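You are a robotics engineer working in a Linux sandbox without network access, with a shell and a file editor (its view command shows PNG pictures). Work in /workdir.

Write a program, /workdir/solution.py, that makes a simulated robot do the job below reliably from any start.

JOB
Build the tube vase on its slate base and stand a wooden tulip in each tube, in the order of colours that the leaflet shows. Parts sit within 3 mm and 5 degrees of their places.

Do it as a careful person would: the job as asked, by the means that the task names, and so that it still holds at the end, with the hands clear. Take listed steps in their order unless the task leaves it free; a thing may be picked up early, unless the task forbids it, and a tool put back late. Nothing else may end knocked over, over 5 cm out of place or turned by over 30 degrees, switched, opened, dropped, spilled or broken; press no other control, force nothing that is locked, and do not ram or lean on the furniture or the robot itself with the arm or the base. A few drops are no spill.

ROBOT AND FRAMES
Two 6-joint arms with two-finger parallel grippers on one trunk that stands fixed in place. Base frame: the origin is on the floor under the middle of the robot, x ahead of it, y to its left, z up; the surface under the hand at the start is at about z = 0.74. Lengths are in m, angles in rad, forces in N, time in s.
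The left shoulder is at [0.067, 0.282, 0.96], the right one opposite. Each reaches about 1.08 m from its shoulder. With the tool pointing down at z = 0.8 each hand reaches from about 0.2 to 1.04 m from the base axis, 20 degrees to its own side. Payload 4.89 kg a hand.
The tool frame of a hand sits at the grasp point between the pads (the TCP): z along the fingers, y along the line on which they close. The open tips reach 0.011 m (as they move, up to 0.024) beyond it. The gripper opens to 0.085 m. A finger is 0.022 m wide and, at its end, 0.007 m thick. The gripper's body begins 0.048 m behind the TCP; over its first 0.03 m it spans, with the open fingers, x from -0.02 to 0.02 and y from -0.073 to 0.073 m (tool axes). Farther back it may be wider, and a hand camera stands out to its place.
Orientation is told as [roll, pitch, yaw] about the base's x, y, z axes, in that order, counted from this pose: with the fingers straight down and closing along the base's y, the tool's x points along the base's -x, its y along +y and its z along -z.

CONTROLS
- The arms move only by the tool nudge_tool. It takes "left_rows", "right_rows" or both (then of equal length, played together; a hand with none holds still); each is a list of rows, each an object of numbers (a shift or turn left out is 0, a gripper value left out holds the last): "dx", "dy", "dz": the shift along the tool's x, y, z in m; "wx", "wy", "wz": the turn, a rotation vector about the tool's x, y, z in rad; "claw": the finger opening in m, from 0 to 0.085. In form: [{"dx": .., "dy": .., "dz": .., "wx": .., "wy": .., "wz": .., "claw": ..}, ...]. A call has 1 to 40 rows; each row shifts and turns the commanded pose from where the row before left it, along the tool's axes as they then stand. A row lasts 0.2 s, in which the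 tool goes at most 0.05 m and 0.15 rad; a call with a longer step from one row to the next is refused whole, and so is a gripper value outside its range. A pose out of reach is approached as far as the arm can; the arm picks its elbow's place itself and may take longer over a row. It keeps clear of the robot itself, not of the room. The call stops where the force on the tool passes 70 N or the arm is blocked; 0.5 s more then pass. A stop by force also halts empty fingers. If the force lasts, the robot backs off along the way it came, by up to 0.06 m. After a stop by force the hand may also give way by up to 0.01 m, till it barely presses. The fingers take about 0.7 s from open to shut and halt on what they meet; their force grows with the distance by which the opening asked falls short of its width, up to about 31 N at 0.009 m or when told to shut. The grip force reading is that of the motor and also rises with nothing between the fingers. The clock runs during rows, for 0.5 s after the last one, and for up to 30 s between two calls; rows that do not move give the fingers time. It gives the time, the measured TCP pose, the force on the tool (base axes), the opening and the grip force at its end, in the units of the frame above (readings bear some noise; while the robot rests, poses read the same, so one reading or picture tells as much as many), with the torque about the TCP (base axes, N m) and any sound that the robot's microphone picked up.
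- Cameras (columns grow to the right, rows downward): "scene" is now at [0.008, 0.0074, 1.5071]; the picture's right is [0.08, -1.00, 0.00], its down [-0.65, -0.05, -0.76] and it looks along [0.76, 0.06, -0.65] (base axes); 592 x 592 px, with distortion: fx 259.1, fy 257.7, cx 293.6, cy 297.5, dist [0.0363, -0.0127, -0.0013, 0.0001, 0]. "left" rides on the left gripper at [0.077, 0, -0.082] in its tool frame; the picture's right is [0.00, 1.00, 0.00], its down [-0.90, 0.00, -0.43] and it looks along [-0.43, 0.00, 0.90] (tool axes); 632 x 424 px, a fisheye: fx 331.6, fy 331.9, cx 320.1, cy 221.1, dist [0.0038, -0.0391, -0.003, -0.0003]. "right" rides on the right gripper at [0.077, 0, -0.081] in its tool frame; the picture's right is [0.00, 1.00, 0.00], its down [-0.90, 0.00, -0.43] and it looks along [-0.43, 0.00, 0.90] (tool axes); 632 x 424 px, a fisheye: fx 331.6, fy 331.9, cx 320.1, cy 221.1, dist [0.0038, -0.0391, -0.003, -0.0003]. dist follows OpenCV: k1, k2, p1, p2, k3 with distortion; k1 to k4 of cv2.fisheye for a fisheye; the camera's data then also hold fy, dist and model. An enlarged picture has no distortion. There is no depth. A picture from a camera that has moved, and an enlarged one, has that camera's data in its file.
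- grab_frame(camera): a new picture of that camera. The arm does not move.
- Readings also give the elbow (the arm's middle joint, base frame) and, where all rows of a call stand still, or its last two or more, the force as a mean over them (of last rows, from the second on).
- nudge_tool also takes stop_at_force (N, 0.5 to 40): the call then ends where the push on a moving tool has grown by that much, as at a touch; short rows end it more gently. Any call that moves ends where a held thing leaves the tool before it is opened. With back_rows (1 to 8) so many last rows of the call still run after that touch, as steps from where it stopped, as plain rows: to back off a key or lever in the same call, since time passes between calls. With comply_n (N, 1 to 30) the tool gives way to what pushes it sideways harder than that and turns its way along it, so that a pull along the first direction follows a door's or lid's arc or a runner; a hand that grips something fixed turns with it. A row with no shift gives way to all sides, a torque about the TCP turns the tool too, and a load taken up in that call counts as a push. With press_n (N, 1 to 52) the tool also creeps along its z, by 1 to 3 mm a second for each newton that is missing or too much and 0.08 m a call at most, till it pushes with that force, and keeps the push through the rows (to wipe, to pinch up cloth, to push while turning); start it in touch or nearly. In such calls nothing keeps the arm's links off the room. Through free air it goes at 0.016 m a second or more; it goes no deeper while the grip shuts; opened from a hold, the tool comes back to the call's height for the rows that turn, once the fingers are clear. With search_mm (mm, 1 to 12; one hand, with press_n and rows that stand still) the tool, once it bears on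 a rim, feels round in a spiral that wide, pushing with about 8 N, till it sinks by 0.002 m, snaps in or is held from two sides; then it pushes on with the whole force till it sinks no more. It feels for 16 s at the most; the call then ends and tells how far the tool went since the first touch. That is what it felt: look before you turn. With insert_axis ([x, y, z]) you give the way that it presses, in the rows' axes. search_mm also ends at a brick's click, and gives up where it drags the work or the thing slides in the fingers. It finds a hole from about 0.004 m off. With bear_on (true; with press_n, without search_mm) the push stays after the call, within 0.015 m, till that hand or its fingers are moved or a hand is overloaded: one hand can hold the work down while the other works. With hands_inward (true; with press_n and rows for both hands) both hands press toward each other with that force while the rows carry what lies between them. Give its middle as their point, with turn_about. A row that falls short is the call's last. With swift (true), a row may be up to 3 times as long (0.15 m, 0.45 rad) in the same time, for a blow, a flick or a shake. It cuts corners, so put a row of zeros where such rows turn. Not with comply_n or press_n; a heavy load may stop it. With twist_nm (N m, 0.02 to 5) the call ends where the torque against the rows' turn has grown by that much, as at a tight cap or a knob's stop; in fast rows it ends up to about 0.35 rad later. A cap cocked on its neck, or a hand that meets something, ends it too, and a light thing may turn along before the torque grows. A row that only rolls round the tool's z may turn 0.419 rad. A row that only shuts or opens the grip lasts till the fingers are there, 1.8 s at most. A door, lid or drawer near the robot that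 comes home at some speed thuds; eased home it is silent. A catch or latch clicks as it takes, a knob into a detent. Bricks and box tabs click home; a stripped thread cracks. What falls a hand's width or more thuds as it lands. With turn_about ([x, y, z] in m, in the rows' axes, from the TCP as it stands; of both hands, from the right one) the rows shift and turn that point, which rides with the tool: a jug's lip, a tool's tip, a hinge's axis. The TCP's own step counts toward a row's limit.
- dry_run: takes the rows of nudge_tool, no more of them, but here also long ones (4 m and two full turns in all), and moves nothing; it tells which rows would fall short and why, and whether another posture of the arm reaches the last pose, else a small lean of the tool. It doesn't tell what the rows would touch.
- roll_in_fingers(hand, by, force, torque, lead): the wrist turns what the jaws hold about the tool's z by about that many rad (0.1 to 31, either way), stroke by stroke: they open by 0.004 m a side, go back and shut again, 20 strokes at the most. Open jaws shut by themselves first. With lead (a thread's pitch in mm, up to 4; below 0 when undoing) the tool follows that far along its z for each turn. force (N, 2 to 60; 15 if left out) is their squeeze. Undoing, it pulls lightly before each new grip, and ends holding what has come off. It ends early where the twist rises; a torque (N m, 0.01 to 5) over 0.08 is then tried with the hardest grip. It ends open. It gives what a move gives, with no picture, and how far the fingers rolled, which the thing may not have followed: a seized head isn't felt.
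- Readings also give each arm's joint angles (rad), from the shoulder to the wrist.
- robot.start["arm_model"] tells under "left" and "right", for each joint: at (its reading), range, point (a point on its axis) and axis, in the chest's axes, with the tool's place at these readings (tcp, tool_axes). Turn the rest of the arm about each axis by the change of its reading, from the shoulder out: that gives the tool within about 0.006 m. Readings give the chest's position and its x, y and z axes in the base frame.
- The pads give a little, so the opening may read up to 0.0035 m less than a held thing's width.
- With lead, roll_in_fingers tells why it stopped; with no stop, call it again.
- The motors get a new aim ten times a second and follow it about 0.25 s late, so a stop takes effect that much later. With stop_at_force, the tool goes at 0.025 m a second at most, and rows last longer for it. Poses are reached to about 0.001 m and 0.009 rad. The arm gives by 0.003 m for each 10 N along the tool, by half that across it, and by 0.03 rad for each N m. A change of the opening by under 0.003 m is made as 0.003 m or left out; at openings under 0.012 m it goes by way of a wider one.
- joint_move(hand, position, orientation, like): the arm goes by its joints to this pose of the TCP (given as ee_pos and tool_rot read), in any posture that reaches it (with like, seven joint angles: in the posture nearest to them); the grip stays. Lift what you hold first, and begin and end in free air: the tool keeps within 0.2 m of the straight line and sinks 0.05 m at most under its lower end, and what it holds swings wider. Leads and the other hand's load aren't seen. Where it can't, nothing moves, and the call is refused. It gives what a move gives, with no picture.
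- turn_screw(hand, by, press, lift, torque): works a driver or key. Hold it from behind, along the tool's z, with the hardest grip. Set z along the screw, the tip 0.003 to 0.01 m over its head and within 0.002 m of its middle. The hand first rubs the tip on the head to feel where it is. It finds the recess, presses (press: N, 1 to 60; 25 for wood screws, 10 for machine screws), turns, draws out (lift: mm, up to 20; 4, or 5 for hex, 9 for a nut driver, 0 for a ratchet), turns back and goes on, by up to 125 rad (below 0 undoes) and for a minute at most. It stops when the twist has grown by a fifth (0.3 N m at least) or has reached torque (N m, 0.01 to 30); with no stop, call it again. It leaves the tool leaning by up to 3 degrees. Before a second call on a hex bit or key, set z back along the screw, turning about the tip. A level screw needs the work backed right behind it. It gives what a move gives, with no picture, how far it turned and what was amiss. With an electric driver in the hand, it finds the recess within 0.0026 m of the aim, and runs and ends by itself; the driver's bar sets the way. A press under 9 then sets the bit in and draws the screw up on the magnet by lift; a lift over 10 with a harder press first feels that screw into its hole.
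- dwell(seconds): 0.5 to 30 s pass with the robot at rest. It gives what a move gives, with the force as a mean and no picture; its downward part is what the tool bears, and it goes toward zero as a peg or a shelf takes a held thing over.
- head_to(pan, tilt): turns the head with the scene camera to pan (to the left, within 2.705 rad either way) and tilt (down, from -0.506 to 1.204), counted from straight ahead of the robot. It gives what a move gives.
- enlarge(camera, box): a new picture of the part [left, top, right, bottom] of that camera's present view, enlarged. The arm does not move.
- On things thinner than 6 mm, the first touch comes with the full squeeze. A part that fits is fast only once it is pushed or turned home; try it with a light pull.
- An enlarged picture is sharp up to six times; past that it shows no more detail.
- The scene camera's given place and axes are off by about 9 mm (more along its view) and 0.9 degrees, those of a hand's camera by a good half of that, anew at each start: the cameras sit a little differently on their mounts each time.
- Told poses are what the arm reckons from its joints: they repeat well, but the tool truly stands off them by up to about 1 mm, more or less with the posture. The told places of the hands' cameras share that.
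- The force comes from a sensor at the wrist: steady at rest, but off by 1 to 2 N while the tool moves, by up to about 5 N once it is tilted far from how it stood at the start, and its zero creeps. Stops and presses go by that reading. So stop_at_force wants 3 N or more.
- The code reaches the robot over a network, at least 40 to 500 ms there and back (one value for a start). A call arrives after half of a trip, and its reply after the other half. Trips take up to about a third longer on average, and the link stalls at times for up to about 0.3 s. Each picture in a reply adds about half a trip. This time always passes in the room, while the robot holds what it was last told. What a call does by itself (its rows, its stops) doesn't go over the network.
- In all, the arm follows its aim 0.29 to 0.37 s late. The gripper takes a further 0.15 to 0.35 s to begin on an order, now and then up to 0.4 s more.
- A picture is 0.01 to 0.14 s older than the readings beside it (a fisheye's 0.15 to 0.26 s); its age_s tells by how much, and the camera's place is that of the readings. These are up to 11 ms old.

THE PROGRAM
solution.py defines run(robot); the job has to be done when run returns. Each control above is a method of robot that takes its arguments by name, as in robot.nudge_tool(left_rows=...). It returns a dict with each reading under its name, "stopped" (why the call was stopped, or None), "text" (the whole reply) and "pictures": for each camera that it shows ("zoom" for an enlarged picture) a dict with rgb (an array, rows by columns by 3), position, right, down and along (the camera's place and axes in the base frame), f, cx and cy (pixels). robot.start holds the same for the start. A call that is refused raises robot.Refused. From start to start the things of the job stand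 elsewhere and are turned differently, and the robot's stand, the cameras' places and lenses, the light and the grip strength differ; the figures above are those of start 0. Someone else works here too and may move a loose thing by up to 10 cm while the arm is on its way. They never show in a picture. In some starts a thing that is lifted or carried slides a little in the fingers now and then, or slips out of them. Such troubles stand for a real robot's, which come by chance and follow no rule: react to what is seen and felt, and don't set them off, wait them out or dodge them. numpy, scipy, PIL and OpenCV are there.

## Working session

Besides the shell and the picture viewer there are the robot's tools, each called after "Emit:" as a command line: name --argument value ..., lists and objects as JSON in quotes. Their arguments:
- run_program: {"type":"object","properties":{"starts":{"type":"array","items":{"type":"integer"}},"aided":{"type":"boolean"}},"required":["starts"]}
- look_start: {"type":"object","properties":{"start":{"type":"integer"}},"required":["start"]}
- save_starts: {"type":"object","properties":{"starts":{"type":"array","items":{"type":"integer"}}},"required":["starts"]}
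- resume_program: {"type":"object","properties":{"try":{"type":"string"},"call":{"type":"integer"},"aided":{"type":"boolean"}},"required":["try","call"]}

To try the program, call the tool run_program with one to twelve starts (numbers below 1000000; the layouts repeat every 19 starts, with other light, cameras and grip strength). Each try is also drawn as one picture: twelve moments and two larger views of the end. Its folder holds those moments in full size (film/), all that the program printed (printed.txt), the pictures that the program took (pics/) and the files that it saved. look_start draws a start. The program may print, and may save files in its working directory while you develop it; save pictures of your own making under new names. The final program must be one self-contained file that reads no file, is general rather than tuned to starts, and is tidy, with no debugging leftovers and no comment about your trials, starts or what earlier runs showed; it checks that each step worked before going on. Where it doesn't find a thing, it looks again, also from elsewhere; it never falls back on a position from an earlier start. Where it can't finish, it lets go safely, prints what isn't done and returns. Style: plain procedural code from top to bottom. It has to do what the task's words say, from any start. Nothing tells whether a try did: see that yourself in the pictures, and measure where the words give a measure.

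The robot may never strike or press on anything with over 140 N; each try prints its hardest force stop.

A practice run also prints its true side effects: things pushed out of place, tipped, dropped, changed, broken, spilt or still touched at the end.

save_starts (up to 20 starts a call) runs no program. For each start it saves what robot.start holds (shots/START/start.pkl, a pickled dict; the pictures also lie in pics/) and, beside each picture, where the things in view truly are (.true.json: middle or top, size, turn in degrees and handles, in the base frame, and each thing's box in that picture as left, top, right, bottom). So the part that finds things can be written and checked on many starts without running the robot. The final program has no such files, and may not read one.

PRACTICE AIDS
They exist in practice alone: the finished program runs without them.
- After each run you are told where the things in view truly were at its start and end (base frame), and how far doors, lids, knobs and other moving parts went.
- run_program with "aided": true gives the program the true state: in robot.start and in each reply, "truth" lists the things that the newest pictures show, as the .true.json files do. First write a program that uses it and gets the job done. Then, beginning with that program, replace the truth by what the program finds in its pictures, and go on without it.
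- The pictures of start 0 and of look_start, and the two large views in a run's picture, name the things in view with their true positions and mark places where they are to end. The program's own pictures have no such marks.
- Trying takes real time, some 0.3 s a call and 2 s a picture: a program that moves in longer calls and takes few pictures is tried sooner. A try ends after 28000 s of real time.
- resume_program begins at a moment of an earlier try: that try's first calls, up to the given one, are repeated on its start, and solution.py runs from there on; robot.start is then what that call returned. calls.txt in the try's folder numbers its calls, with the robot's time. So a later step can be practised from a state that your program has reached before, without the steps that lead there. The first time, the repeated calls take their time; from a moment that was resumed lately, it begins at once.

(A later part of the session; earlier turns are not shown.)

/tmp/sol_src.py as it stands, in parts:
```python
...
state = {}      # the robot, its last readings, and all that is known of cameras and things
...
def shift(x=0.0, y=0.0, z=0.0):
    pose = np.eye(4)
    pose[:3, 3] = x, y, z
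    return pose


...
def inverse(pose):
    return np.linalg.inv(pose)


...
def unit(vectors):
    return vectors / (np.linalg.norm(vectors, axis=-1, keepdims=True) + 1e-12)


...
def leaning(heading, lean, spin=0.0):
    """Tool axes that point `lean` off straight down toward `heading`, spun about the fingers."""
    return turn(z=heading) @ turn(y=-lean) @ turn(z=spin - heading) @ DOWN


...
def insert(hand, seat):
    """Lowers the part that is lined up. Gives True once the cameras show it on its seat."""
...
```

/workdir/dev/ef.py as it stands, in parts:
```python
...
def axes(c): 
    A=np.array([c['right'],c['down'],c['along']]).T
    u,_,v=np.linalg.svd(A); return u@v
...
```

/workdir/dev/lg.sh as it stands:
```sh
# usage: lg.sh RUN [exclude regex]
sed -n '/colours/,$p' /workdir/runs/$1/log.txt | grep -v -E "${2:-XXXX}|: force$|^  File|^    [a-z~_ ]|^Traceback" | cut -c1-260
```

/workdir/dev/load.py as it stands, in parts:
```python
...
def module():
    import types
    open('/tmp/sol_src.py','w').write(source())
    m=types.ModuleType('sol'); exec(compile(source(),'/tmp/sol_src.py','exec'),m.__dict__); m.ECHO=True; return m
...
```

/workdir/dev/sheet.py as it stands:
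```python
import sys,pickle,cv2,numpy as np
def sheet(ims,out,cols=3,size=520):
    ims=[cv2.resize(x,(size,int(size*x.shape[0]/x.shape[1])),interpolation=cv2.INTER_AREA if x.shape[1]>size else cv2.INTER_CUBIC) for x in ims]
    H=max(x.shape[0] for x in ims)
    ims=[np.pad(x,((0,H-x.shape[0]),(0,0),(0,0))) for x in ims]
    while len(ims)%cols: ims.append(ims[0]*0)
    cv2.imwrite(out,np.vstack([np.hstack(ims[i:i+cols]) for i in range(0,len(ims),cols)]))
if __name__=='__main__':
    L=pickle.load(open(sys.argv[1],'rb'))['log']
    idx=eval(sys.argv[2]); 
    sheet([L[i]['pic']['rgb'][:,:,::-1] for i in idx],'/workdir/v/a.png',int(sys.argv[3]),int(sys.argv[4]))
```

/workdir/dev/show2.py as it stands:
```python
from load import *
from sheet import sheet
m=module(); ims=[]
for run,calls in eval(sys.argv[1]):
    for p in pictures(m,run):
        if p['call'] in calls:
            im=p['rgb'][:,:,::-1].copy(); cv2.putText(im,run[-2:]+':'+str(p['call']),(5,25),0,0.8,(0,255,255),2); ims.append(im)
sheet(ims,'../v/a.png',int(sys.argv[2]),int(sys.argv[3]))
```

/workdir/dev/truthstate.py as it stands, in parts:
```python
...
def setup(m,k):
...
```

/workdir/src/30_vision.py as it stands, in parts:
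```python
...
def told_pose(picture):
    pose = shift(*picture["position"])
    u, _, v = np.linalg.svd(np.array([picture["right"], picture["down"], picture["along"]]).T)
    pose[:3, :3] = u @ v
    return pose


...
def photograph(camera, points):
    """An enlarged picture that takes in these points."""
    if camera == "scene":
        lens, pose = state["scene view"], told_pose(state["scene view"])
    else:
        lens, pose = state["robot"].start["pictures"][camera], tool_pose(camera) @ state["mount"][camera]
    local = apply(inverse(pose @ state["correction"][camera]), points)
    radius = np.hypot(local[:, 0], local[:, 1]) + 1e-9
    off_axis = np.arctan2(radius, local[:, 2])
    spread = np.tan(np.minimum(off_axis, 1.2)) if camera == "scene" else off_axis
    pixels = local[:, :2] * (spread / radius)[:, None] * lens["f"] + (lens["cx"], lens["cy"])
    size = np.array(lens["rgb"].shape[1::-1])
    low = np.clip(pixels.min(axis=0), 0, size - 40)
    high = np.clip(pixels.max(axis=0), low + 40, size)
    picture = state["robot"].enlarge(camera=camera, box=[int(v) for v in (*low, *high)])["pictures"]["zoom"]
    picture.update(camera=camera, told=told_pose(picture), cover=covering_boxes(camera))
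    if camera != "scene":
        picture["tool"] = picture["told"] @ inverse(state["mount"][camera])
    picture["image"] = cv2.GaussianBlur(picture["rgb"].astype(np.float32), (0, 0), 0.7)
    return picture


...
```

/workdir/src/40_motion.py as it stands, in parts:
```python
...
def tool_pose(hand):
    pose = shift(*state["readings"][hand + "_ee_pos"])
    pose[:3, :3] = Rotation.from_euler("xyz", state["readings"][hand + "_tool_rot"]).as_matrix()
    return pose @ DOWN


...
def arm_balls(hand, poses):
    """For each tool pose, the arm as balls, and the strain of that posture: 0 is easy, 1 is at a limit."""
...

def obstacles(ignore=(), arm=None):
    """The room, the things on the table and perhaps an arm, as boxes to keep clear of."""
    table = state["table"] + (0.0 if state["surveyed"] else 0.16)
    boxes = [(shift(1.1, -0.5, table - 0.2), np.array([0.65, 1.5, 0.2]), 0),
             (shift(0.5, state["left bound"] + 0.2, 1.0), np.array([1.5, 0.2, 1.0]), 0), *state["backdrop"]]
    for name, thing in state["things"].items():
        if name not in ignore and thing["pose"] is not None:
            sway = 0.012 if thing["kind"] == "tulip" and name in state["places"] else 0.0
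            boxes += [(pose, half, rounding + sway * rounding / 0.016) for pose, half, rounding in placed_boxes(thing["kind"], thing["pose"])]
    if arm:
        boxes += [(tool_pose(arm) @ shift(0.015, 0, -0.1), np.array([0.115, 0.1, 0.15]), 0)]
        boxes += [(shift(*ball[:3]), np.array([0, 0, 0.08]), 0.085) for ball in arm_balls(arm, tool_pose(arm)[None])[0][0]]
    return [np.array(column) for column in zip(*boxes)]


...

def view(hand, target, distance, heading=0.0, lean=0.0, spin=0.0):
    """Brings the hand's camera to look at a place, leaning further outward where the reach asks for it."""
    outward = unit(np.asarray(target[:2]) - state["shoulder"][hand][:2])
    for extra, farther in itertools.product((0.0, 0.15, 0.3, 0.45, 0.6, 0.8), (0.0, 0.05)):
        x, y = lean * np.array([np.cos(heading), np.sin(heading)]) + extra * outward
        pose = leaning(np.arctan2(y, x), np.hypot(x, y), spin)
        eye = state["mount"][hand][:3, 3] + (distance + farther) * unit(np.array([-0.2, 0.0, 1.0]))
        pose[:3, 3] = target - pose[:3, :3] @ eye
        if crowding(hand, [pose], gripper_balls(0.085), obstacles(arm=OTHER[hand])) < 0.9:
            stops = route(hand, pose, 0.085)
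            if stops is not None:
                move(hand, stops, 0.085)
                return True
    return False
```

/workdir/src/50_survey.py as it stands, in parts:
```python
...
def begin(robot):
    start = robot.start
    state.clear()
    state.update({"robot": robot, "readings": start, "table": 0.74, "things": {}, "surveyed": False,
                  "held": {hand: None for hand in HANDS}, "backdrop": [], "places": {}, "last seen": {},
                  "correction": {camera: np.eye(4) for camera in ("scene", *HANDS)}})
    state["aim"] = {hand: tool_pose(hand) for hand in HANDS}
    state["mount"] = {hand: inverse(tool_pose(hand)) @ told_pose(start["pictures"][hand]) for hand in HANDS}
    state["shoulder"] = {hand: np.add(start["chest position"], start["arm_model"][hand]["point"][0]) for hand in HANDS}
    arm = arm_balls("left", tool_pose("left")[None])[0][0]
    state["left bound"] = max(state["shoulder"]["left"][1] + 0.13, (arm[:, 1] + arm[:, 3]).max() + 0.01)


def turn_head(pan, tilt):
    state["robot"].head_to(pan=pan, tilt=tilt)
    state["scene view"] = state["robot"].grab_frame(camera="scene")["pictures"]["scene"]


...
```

```bash
cd /workdir; sh dev/lg.sh 011_start39 "side" | head -30; sh dev/lg.sh 011_start41 "side" | head -30;  sh dev/lg.sh 011_start44 "side| place |plan|lowered|vase|gap|astray|spot tu|hold (tube|.*rail|.*upright)" | cut -c1-170 | head -70
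```

```text
#67 colours [[163 157 135] [100 14 15] [176 135 22] [120 36 7] [27 8 41]] [1 2 4 0 3] [0.2683 0.3179 0.2183 0.3679 0.4179]
#67 plan 0.04972 (second upright right) ([0.0025 -0.5013 0] 0.003596)
#69 spot second upright [0.8291 0.6836 -0.0003 -0.0021 0.0009 28.83] 0.9007 E(-0.7 0.5 1.1 tilt 0)
#73 spot second upright [-0.2324 -0.5125 -0.0018 -0.0185 -0.0002 -32.64] 0.9077 E(-0.9 -0.0 1.1 tilt 0)
#79 gap 0.012 35.7 [-0.1 -0.5 -1.9]
#80 place 0.04917 ([-0.0792 -0.4903 0] -0.1601)
#83 hold second upright 2 [-3.902 0.6436 3.845 1.085 -24.79 -0.5246] 0.8279 E(-0.0 -0.8 0.3 tilt 0) E(-3.1 0.4 4.2 tilt 0)
#86 vase [0.5979 -0.2333 -0.0564 0.0215 0.0022 1.303] 0.7384 E(0.6 -0.4 -0.4 tilt 0)
#89 hold second upright 3 [7.312 0.0271 -6.456 2.953 75.2 0.67] 0.848 E(-2.6 0.5 3.6 tilt 1) E(2.9 -0.3 -2.3 tilt 1)
#94 lowered [-0.3807 0.621] [0.783 8.711 3.699] [-1.6 -0.7 -0.7] True
#97 hold second upright 3 [-3.064 -0.0327 1.35 -0.0944 -42.88 1.895] 0.9249 E(2.6 -0.4 -2.1 tilt 3) E(0.8 -0.2 -0.7 tilt 3)
#97 misfit 0.7383 10.23 0.04584
#98 place 0.04794 ([-0.0844 -0.4971 0] -0.1601)
#101 hold second upright 2 [-11.53 0.1831 -9.157 -0.5261 -259.9 -0.2671] 0.6619 E(0.5 -0.4 -0.3 tilt 1) E(-3.7 0.5 -8.7 tilt 1)
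#101 TROUBLE the second upright cannot be brought to its place as it is held E(18.6 -4.1 -3.8 tilt 1)
#107 astray 0.00405 0.002
#113 TRUTH (([0.733 -0.255 0.822] -90 0) ([0.828 0.116 0.814] -99 0)) was [0.7321 -0.335 0.8231]
#113 plan inf None None
    ^^^^^^^^^^^^^^^^^^^^^^^^^^^^^^
TypeError: cannot unpack non-iterable NoneType object

#61 colours [[114 18 18] [138 46 9] [33 10 45] [195 189 177] [205 166 31]] [0 4 2 3 1] [0.3003 0.3502 0.4002 0.2503 0.2003]
#61 plan 0.1013 (second upright right) ([-0.002 -0.2509 0] -0.01635)
#63 spot second upright [1.926 0.9045 -0.0012 -0.0093 -0.0002 -8.591] 0.9069 E(1.4 0.1 1.7 tilt 0)
#68 spot second upright [-0.8083 0.2428 -0.0031 -0.0043 -0.0014 14.01] 0.8836 E(0.6 0.4 1.7 tilt 0)
#74 gap 0.012 27.9 [-0.4 -0.5 1.3]
#75 place 0.02506 ([0.0211 -0.2512 0] 0.08397)
#78 hold second upright 2 [5.073 -0.5916 -24.25 -1.712 -289.6 -0.3594] 0.6381 E(0.2 1.2 0.2 tilt 0) E(12.7 1.7 -23.2 tilt 0)
#78 TROUBLE the second upright cannot be brought to its place as it is held E(9.9 2.1 -8.5 tilt 0)
#90 TRUTH (([0.728 -0.266 0.822] -91 0) ([0.789 0.117 0.82] -85 13)) was [0.7266 -0.3456 0.8237]
#90 SKIPPED second upright
#61 colours [[166 130 15] [131 41 6] [101 15 12] [161 157 133] [30 8 39]] [2 0 4 3 1] [0.2271 0.3776 0.3275 0.2774 0.428]
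#63 spot first upright [0.8242 0.2595 -0.0047 -0.0011 -0.0012 13.4] 0.8679 E(0.2 -0.2 -0.2 tilt 0)
#68 spot first upright [-0.3457 0.0816 -0.0029 -0.0009 0.0014 6.814] 0.8712 E(-0.1 -0.1 -0.2 tilt 0)
#90 misfit 0.9062 -0.3993 0.005523
#93 placed first upright E(-0.2 -0.4 -0.8 tilt 0)
#95 spot second upright [0.6584 -0.6437 0.0024 0.0038 0.0034 0.9096] 0.8488 E(-0.6 -0.9 -0.2 tilt 0)
#100 spot second upright [-0.2946 0.3772 -0.002 -0.0015 0.0015 -8.744] 0.9196 E(-0.9 -0.5 -0.2 tilt 0)
#124 misfit 0.0366 11.04 0.002674
#125 searched [-0.5 2.9 -9.8] [-0.8 -3.6 0.9]
#129 misfit 0.5784 0.9291 0.03149
#132 placed second upright E(-1.1 -1.5 -0.9 tilt 0)
#134 spot wide rail [-0.7121 -1.11 0.0345 -0.0002 -0.0002 0.1329] 0.8684 E(-1.3 -1.7 -1.2 tilt 0)
#139 spot wide rail [-0.0568 0.3345 -0.022 0.0082 -0 0.03] 0.9159 E(-1.3 -1.3 -1.2 tilt 0)
#165 misfit 0.9385 -0.06573 0.002594
#168 placed wide rail E(-0.8 -0.4 -1.4 tilt 0)
#171 spot narrow rail [0.0064 0.4643 0.0242 -0.0111 -0 0.8764] 0.8312 E(-0.5 0.2 -1.2 tilt 0)
#176 spot narrow rail [-1.823 -4.598 0.0063 -0.0038 0.0001 -14.95] 0.1854 E(92.3 -23.6 -1.2 tilt 0)
#176 TROUBLE the narrow rail is no longer where it was E(89.3 8.5 45.2 tilt 0)
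#188 TRUTH (([0.668 0.026 0.746] -78 0)) was [0.7615 0.0072 0.7448]
#190 spot narrow rail [-0.387 0.5175 0.0049 -0.003 -0.0001 -4.413] 0.8257 E(-0.5 0.4 -1.0 tilt 0)
#193 spot narrow rail [-0.1218 0.1548 0.0037 -0.012 0.0001 -0.2257] 0.802 E(-0.6 0.6 -1.0 tilt 0)
#217 misfit 0.2568 0.2429 0.001219
#220 placed narrow rail E(-0.2 -0.5 -1.3 tilt 0)
#253 misfit 0.6446 0.414 0.01957
#256 placed tube 4 E(-0.1 -0.9 -1.3 tilt 0)
#287 misfit 0.4221 0.8638 0.01311
#290 placed tube 2 E(-1.1 0.1 -1.3 tilt 0)
#322 misfit 0.4737 -0.2951 0.008713
#325 placed tube 1 E(-1.3 0.0 -1.3 tilt 0)
#355 misfit 0.3246 -0.1557 0.004494
#358 placed tube 3 E(-0.3 -1.0 -1.2 tilt 0)
#390 misfit 0.5988 0.6793 0.004682
#393 placed tube 5 E(-0.8 -0.9 -1.2 tilt 0)
#411 hold tulip 5 2 [9.276 -0.1285 4.404 -2.058 -193.5 -0.2109] 0.6826 E(1.8 0.9 -2.5 tilt 0) E(12.9 1.0 2.1 tilt 0)
#414 hold tulip 5 2 [-1.817 -0.1223 -1.852 -0.8447 132.8 0.0637] 0.8015 E(12.6 -2.5 -1.2 tilt 11) E(9.7 -2.0 -4.4 tilt 11)
#417 hold tulip 5 2 [0.2532 0.0829 0.0071 0.024 -33.15 0.0192] 0.7143 E(11.0 -2.5 -3.1 tilt 3) E(11.6 -2.5 -2.8 tilt 3)
#422 hold tulip 5 3 [-7.894 -0.2445 2.815 3.171 107.8 -0.1813] 0.6903 E(11.6 -2.5 -3.7 tilt 5) E(2.8 -0.6 -1.8 tilt 5)
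#430 hold tulip 5 3 [-3.188 -0.0931 -0.4915 0.1264 -18.01 0.0451] 0.8223 E(2.8 -0.2 -0.6 tilt 1) E(-0.2 0.4 -1.1 tilt 1)
#430 misfit 1.694 -0.3416 0.02304
#437 placed tulip 5 E(2.1 -3.2 -1.7 tilt 4)
#454 hold tulip 4 2 [3.839 -0.0087 -1.484 0.9292 -36.91 0.0408] 0.8718 E(2.3 0.7 -1.6 tilt 0) E(6.4 -0.3 -3.1 tilt 0)
#459 hold tulip 4 3 [-3.491 -0.3187 0.5881 0.5239 34.15 -0.0032] 0.7545 E(6.4 -1.0 -3.5 tilt 2) E(2.5 -0.4 -3.1 tilt 2)
#467 hold tulip 4 3 [-2.509 -0.4839 1.516 0.0768 -3.986 -0.0149] 0.7029 E(2.7 0.3 -3.1 tilt 0) E(0.2 0.4 -1.6 tilt 0)
#467 misfit 0.5029 -0.6719 0.01092
#474 placed tulip 4 E(-1.4 -5.2 -1.7 tilt 4)
#491 hold tulip 3 2 [1.806 -0.2949 -0.4927 -0.3489 7.781 -0.0025] 0.964 E(2.7 0.1 -2.3 tilt 0) E(4.3 -0.6 -2.8 tilt 0)
#496 hold tulip 3 3 [-1.741 -0.2148 2.432 0.6824 -3.516 -0.0104] 0.6617 E(4.1 -0.3 -3.5 tilt 1) E(2.4 -0.1 -1.1 tilt 1)
#504 hold tulip 3 3 [-2.533 -0.3868 0.7674 1.652 -9.571 -0.0186] 0.685 E(2.7 -0.2 -1.3 tilt 0) E(0.2 0.0 -0.5 tilt 0)
#504 misfit 2.77 0.2734 0.01232
#511 placed tulip 3 E(1.5 -4.2 -1.7 tilt 4)
#528 hold tulip 2 2 [0.3257 -0.5618 -1.101 -1.651 -6.476 0.0181] 0.7723 E(2.3 0.2 -2.1 tilt 0) E(2.5 -0.4 -3.2 tilt 0)
#533 hold tulip 2 3 [-0.1434 0.182 0.8667 0.1259 4.39 -0.0119] 0.6653 E(2.2 -0.6 -3.0 tilt 1) E(2.0 -0.4 -2.1 tilt 1)
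#541 hold tulip 2 3 [-1.738 -0.1554 0.4295 0.4266 -2.388 -0.0364] 0.6356 E(2.1 -0.4 -2.0 tilt 0) E(0.4 -0.1 -1.6 tilt 0)
#541 misfit 1.576 -0.8698 0.006335
#548 placed tulip 2 E(-0.3 -4.1 -1.7 tilt 4)
#565 hold tulip 1 2 [0.3771 -0.4083 1.081 -0.8381 -8.513 0.0197] 0.7553 E(2.5 0.9 -3.2 tilt 0) E(2.8 0.4 -2.1 tilt 0)
#570 hold tulip 1 3 [0.0543 0.077 1.863 0.932 11.46 -0.0268] 0.6841 E(2.3 0.0 -2.2 tilt 1) E(2.3 0.1 -0.3 tilt 1)
#578 hold tulip 1 3 [-0.7921 -0.3148 -0.4808 1.509 4.475 -0.0131] 0.6887 E(2.2 0.1 -0.8 tilt 0) E(1.3 0.0 -1.3 tilt 0)
#578 misfit 2.871 -0.3016 0.01028
#585 placed tulip 1 E(0.9 -4.4 -1.7 tilt 4)
```

View /workdir/runs/011_start38/film.png

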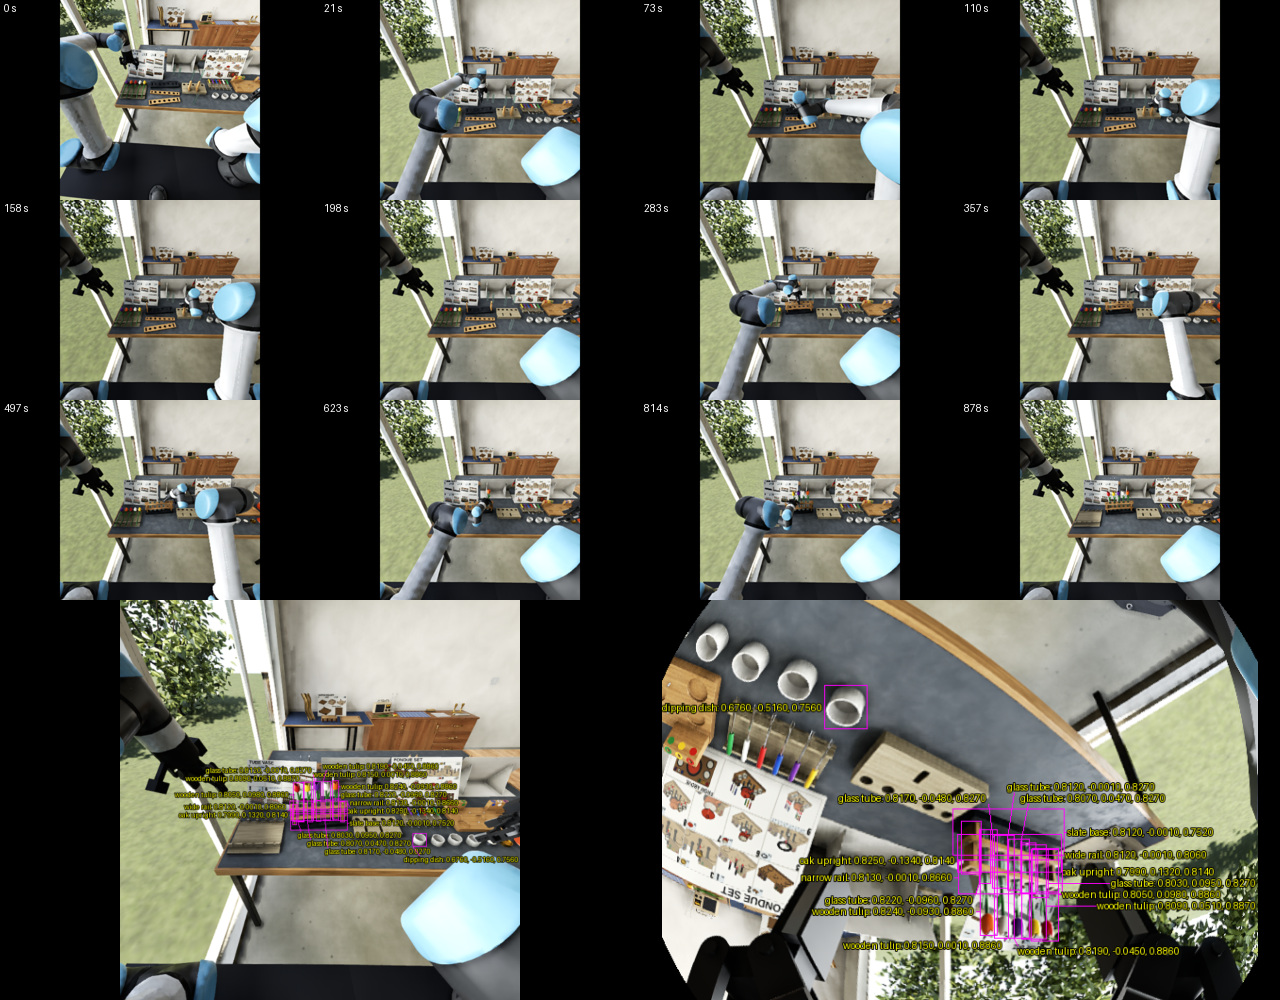

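```bash
cd /workdir/dev && python show2.py "[('011_start39',[82,83,87,88,89]),('011_start41',[77,78]),('011_start44',[410,411,420,421,422])]" 4 440; sh lg.sh 011_start38 "side| place |plan|lowered|vase|gap|astray|spot|misfit" | cut -c1-150 | awk '{ if ($2!="hold" || 1) print }' | grep -v placed | head -50
```

```text
#61 colours [[105 15 16] [126 40 8] [30 8 48] [193 154 30] [188 185 184]] [0 3 2 4 1] [0.3147 0.3649 0.415 0.2148 0.2648]
#78 hold second upright 2 [10.04 -0.6227 -27.71 1.121 227.5 -0.2737] 0.4573 E(0.0 -0.2 -0.3 tilt 0) E(3.9 -0.4 -26.9 tilt 0)
#81 hold second upright 2 [-10.99 -0.5912 19.76 -0.0647 -138.5 0.1494] 0.9097 E(10.4 0.1 -25.3 tilt 13) E(6.6 -0.8 -3.0 tilt 13)
#84 hold second upright 2 [-6.851 -0.2288 1.861 0.5989 -73.89 -0.2524] 0.9589 E(6.3 0.1 -4.2 tilt 5) E(1.8 -0.5 -1.8 tilt 5)
#90 hold second upright 3 [-0.5903 0.2138 0.9993 0.1034 -10.27 0.7215] 0.9437 E(1.0 -0.8 -1.6 tilt 1) E(0.7 -0.6 -0.6 tilt 1)
#98 hold second upright 3 [1.464 0.0019 -1.37 0.2732 9.121 1.244] 0.9525 E(0.8 -1.5 -2.0 tilt 1) E(2.0 -1.4 -3.4 tilt 1)
#99 searched [1 0.4 -10.1] [0.7 -1 2]
#103 hold second upright 3 [-0.8697 0.118 0.3341 0.1224 -0.9958 0.9352] 0.9588 E(2.7 -1.1 -1.5 tilt 0) E(1.8 -1.1 -1.2 tilt 0)
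#123 hold first upright 2 [-1.386 -0.9886 1.097 1.816 -7.247 1.37] 0.9355 E(0.8 0.2 -0.4 tilt 0) E(-0.3 -0.8 0.7 tilt 0)
#129 hold first upright 3 [1.609 -0.0086 -1.294 0.0913 9.713 0.8477] 0.9349 E(-0.4 -1.1 0.8 tilt 0) E(0.9 -1.0 -0.5 tilt 0)
#137 hold first upright 3 [-0.5682 0.4646 0.5692 -0.1637 2.818 1.579] 0.9519 E(1.2 -1.3 -0.1 tilt 0) E(0.5 -0.9 0.5 tilt 0)
#158 hold wide rail 2 [0.0803 0.4638 -0.0448 -1.297 -0.4321 2.551] 0.8366 E(-0.1 0.3 -1.0 tilt 0) E(0.3 0.2 -1.0 tilt 0)
#164 hold wide rail 3 [-0.2229 -0.0792 0.093 -2.937 2.722 1.684] 0.8519 E(0.9 -0.3 -0.8 tilt 0) E(0.8 -0.1 -0.7 tilt 0)
#173 hold wide rail 3 [0.2636 0.0677 -0.2695 0.7316 -2.444 1.115] 0.8522 E(0.4 0.8 -0.8 tilt 0) E(0.5 0.5 -1.1 tilt 0)
#193 hold narrow rail 2 [0.1988 0.1422 -0.5007 -1.478 -1.321 0.2615] 0.8359 E(0.4 0.2 -0.7 tilt 0) E(0.6 -0.0 -1.2 tilt 0)
#199 hold narrow rail 3 [-0.0883 0.3644 0.0169 -0.8203 3.016 0.6922] 0.8708 E(-0.0 0.7 -1.3 tilt 0) E(0.3 0.8 -1.3 tilt 0)
#207 hold narrow rail 3 [-0.0323 0.0586 0.2478 -0.5627 -0.9448 0.916] 0.8641 E(0.3 -0.0 -1.2 tilt 0) E(0.3 0.0 -0.9 tilt 0)
#228 hold tube 1 2 [0.4664 -0.56 0.6584 1.514 14.77 -0.0191] 0.7423 E(1.3 1.3 -0.8 tilt 0) E(1.4 0.6 -0.1 tilt 0)
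#234 hold tube 1 3 [-1.223 -0.2312 0.2396 1.438 -10.05 0.0051] 0.7733 E(1.0 0.9 0.4 tilt 1) E(0.7 0.4 0.6 tilt 1)
#243 hold tube 1 3 [0.1546 -0.1187 -0.4747 0.0456 11.8 0.0003] 0.7279 E(1.8 0.2 0.2 tilt 0) E(1.5 -0.4 -0.2 tilt 0)
#263 hold tube 3 2 [-1.978 -0.92 1.222 -0.0233 0.5166 0.0139] 0.8006 E(1.2 1.5 -1.2 tilt 0) E(0.6 -0.7 -0.0 tilt 0)
#269 hold tube 3 3 [0.2806 -0.2422 -0.381 0.313 3.315 -0.0015] 0.7633 E(1.1 -0.3 0.3 tilt 0) E(1.3 -0.3 -0.1 tilt 0)
#278 hold tube 3 3 [-0.1005 0.4073 0.0833 0.4583 3.751 -0.0077] 0.7086 E(0.9 -0.9 0.1 tilt 0) E(0.3 -0.9 0.2 tilt 0)
#298 hold tube 4 2 [-1.919 -0.3584 1.355 0.1436 -1.607 0.0039] 0.822 E(1.0 1.5 -0.5 tilt 0) E(0.1 -0.2 0.8 tilt 0)
#304 hold tube 4 3 [1.306 -0.2606 -0.1898 0.813 7.706 0.0065] 0.8008 E(0.4 -0.4 0.3 tilt 0) E(1.1 0.1 0.1 tilt 0)
#313 hold tube 4 3 [-0.5968 0.0098 -0.4216 -0.0375 0.7809 -0.0021] 0.6797 E(1.2 -0.2 0.2 tilt 0) E(0.8 -0.7 -0.2 tilt 0)
#333 hold tube 2 2 [0.0607 -0.3295 1.16 1.562 9.785 -0.0167] 0.7915 E(1.0 1.0 -0.7 tilt 1) E(0.8 0.4 0.4 tilt 1)
#339 hold tube 2 3 [-1.558 -0.121 0.3233 0.8619 -14.93 0.0107] 0.7283 E(0.4 -0.0 -0.6 tilt 0) E(0.0 -0.6 -0.2 tilt 0)
#348 hold tube 2 3 [1.323 -0.1075 -0.4303 0.2328 23.03 -0.0001] 0.6771 E(0.9 -0.3 0.4 tilt 0) E(0.9 -0.4 0.0 tilt 0)
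#369 hold tube 5 2 [-2.853 -0.2559 1.121 2.128 -5.425 -0.0042] 0.7404 E(1.2 1.5 -0.3 tilt 1) E(0.2 -0.8 0.8 tilt 1)
#375 hold tube 5 3 [1.577 -0.342 -0.193 1.501 10.31 0.0002] 0.7747 E(0.2 -0.8 0.3 tilt 0) E(0.8 -0.1 0.2 tilt 0)
#384 hold tube 5 3 [-0.0099 0.4514 -0.2223 0.3684 13.37 -0.007] 0.732 E(1.5 1.2 0.2 tilt 1) E(0.7 0.7 0.0 tilt 1)
#405 hold tulip 5 2 [8.508 0.2158 1.635 -0.3471 -108.9 0.0046] 0.7825 E(1.6 0.9 -2.5 tilt 0) E(10.9 2.1 -0.8 tilt 0)
#408 hold tulip 5 2 [0.2363 0.1282 2.222 -1.78 -70.59 0.0238] 0.708 E(10.5 -1.2 -2.4 tilt 7) E(11.3 -1.2 0.5 tilt 7)
#411 hold tulip 5 2 [0.5386 -0.3282 -0.8711 -0.2716 62.51 -0.005] 0.7178 E(10.6 -3.2 -0.1 tilt 11) E(10.6 -3.6 -1.5 tilt 11)
#416 hold tulip 5 3 [-11.1 -0.1354 1.527 1.789 120.2 -0.1316] 0.7912 E(10.6 -3.7 -0.5 tilt 7) E(-0.4 1.0 -0.1 tilt 7)
#424 hold tulip 5 3 [1.321 0.3511 -0.5841 -0.7266 -5.277 -0.0089] 0.6318 E(0.0 1.1 -0.6 tilt 0) E(1.4 0.9 -1.2 tilt 0)
#448 hold tulip 4 2 [9.161 -0.2183 -1.704 0.4355 -119 -0.0392] 0.6291 E(0.6 1.0 -0.2 tilt 0) E(10.8 -1.0 -1.8 tilt 0)
#451 hold tulip 4 2 [-8.705 0.4426 3.581 -0.1591 117.9 0.0129] 0.9324 E(6.3 -8.5 -3.1 tilt 7) E(0.6 0.1 -0.5 tilt 7)
#454 hold tulip 4 2 [8.488 -0.6359 -3.338 -1.451 -66.14 -0.0821] 0.7555 E(0.1 0.8 -0.4 tilt 0) E(9.1 -1.3 -3.6 tilt 0)
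#459 hold tulip 4 3 [-7.532 0.41 4.123 0.35 57.02 -0.0162] 0.6345 E(9.5 -1.1 -5.3 tilt 4) E(1.3 0.7 -1.6 tilt 4)
#467 hold tulip 4 3 [-0.0551 -0.0937 -0.6329 0.2276 4.35 -0.0168] 0.6114 E(1.1 0.3 -1.2 tilt 1) E(1.0 0.2 -1.8 tilt 1)
#491 hold tulip 3 2 [9.162 -0.067 -2.182 0.4703 -51.11 0.0119] 0.7731 E(1.6 0.8 -0.5 tilt 0) E(11.1 -0.7 -2.6 tilt 0)
#494 hold tulip 3 2 [-0.3835 -0.0853 0.9308 0.4264 -2.841 0.0058] 0.7561 E(10.9 -1.4 -3.4 tilt 3) E(10.5 -1.5 -2.5 tilt 3)
#499 hold tulip 3 3 [-9.552 -0.1766 2.296 1.692 42.53 -0.0191] 0.6483 E(11.1 -1.5 -3.2 tilt 3) E(1.2 -0.0 -1.2 tilt 3)
#507 hold tulip 3 3 [-0.4997 -0.1051 -0.2531 -0.282 3.943 -0.0189] 0.6777 E(1.1 0.2 -0.4 tilt 1) E(0.6 0.1 -0.6 tilt 1)
#531 hold tulip 2 2 [1.425 -0.1309 0.4321 -1.009 -7.1 0.04] 0.8681 E(1.5 0.8 -3.1 tilt 0) E(2.9 0.4 -2.6 tilt 0)
#536 hold tulip 2 3 [-3.23 -0.1943 2.302 2.33 4.92 -0.0807] 0.7468 E(2.7 0.5 -3.2 tilt 1) E(-0.6 0.9 -0.9 tilt 1)
#544 hold tulip 2 3 [0.1654 -0.2938 -0.0222 2.429 -5.408 -0.0278] 0.7505 E(-0.6 0.1 -0.1 tilt 0) E(-0.5 -0.2 -0.2 tilt 0)
#568 hold tulip 1 2 [0.2167 0.0898 1.403 0.0879 2.331 0.0235] 0.9155 E(1.7 0.2 -3.1 tilt 0) E(1.9 0.3 -1.7 tilt 0)
```

View /workdir/v/a.png

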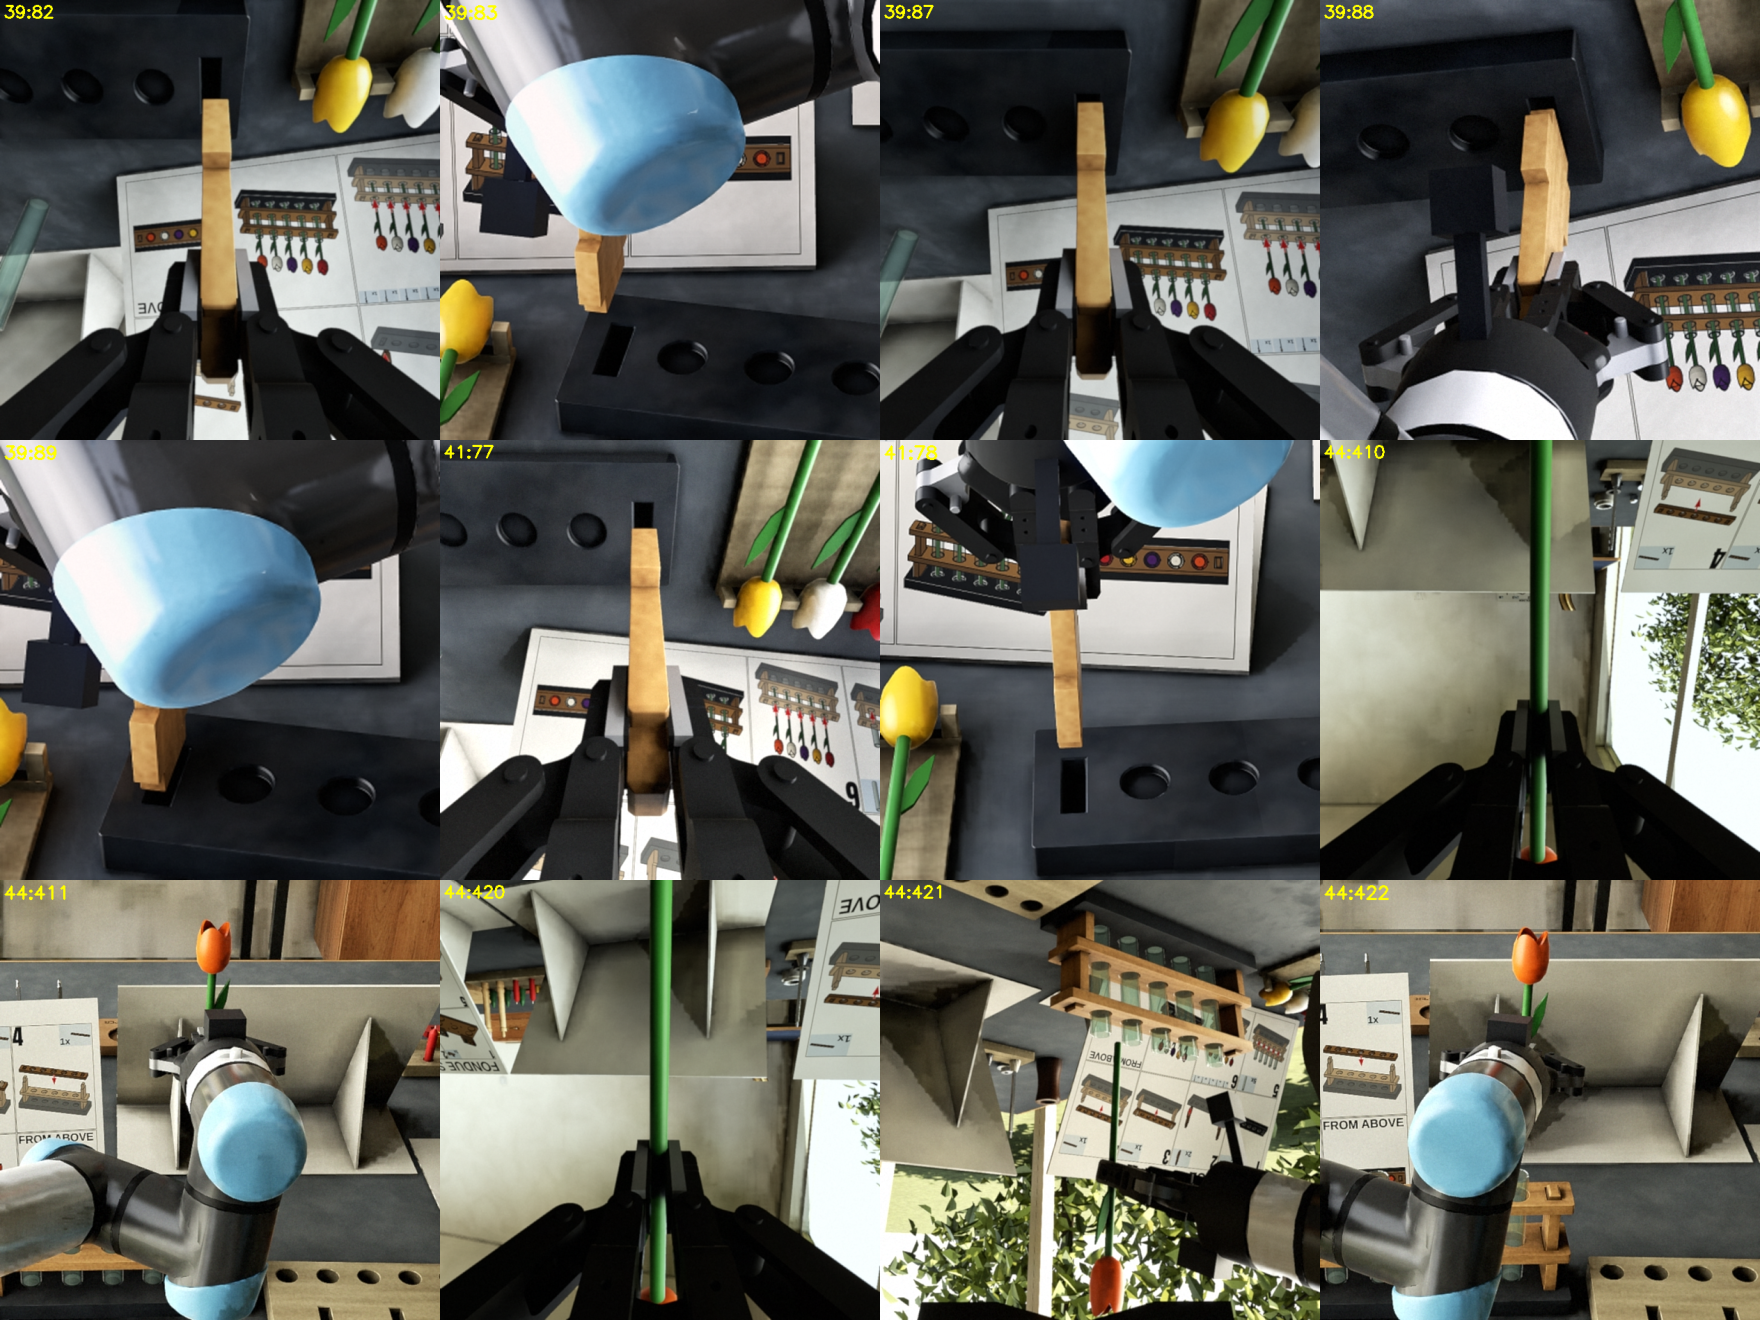

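```bash
cd /workdir && python - <<'E'
import re
def sub(f,a,b,n=1):
    s=open(f).read(); assert s.count(a)>=1,(f,a); s=s.replace(a,b); open(f,'w').write(s)
sub('src/30_vision.py','''    if camera == "scene":
        lens, pose = state["scene view"], told_pose(state["scene view"])
    else:
        lens, pose = state["robot"].start["pictures"][camera], tool_pose(camera) @ state["mount"][camera]
''','''    lens = state["lens"][camera]
    pose = told_pose(lens) if camera == "scene" else tool_pose(camera) @ state["mount"][camera]
''')
sub('src/30_vision.py','''    if camera != "scene":
        picture["tool"] = picture["told"] @ inverse(state["mount"][camera])
''','')
sub('src/50_survey.py','state["scene view"] =','state["lens"]["scene"] =')
sub('src/50_survey.py','"last seen": {},','"last seen": {}, "lens": dict(start["pictures"]),')
sub('src/40_motion.py','''def obstacles(ignore=(), arm=None):
    """The room, the things on the table and perhaps an arm, as boxes to keep clear of."""''','''def obstacles(ignore=(), arm=None, later=()):
    """The room, the things on the table and perhaps an arm (as it is, and with its tool at `later` poses), as boxes."""''')
sub('src/40_motion.py','''    if arm:
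        boxes += [(tool_pose(arm) @ shift(0.015, 0, -0.1), np.array([0.115, 0.1, 0.15]), 0)]
        boxes += [(shift(*ball[:3]), np.array([0, 0, 0.08]), 0.085) for ball in arm_balls(arm, tool_pose(arm)[None])[0][0]]
''','''    for tool in [tool_pose(arm), *later] if arm else ():
        boxes += [(tool @ shift(0.015, 0, -0.1), np.array([0.115, 0.1, 0.15]), 0)]
        boxes += [(shift(*ball[:3]), np.array([0, 0, 0.08]), 0.085) for ball in arm_balls(arm, tool[None])[0][0]]
''')
sub('src/40_motion.py','''def view(hand, target, distance, heading=0.0, lean=0.0, spin=0.0):''','''def looking(hand, target, distance, axes):
    """The tool's pose, with these axes, in which the hand's camera sees a place from this far."""
    seen = state["mount"][hand][:3, 3] + distance * unit(np.array([-0.2, 0.0, 1.0]))
    return shift(*target - axes[:3, :3] @ seen) @ axes


def view(hand, target, distance, heading=0.0, lean=0.0, spin=0.0):''')
sub('src/40_motion.py','''        pose = leaning(np.arctan2(y, x), np.hypot(x, y), spin)
        eye = state["mount"][hand][:3, 3] + (distance + farther) * unit(np.array([-0.2, 0.0, 1.0]))
        pose[:3, 3] = target - pose[:3, :3] @ eye
''','''        pose = looking(hand, target, distance + farther, leaning(np.arctan2(y, x), np.hypot(x, y), spin))
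''')
E
python - <<'E'
import sys; sys.path.insert(0,'/workdir/dev')
from truthstate import *
m=module(); setup(m,0); print(m.state['shoulder'], m.state['left bound'])
E
grep -n "def park" -A9 src/40_motion.py
```

```text
{'left': array([0.0599, 0.4201, 0.9602]), 'right': array([ 0.0599, -0.4199,  0.9602])} 0.5780000000000001
249:def park(hand):
250-    """Takes the hand back to where it overlooks the table and hides none of it from the scene camera."""
251-    shoulder = state["shoulder"][hand]
252-    place, heading, lean = {"left": ((0.38, -0.13, 0.5), -0.3, 0.3), "right": ((0.36, -0.08, 0.36), 0.7, 0.55)}[hand]
253-    goal = shift(*np.add((*shoulder[:2], state["table"]), place)) @ leaning(heading, lean, heading)
254-    if apart(goal, state["aim"][hand]) > 0.01:
255-        travel(hand, goal, None if state["held"][hand] else 0.085)
256-
257-
258-def looking(hand, target, distance, axes):
```

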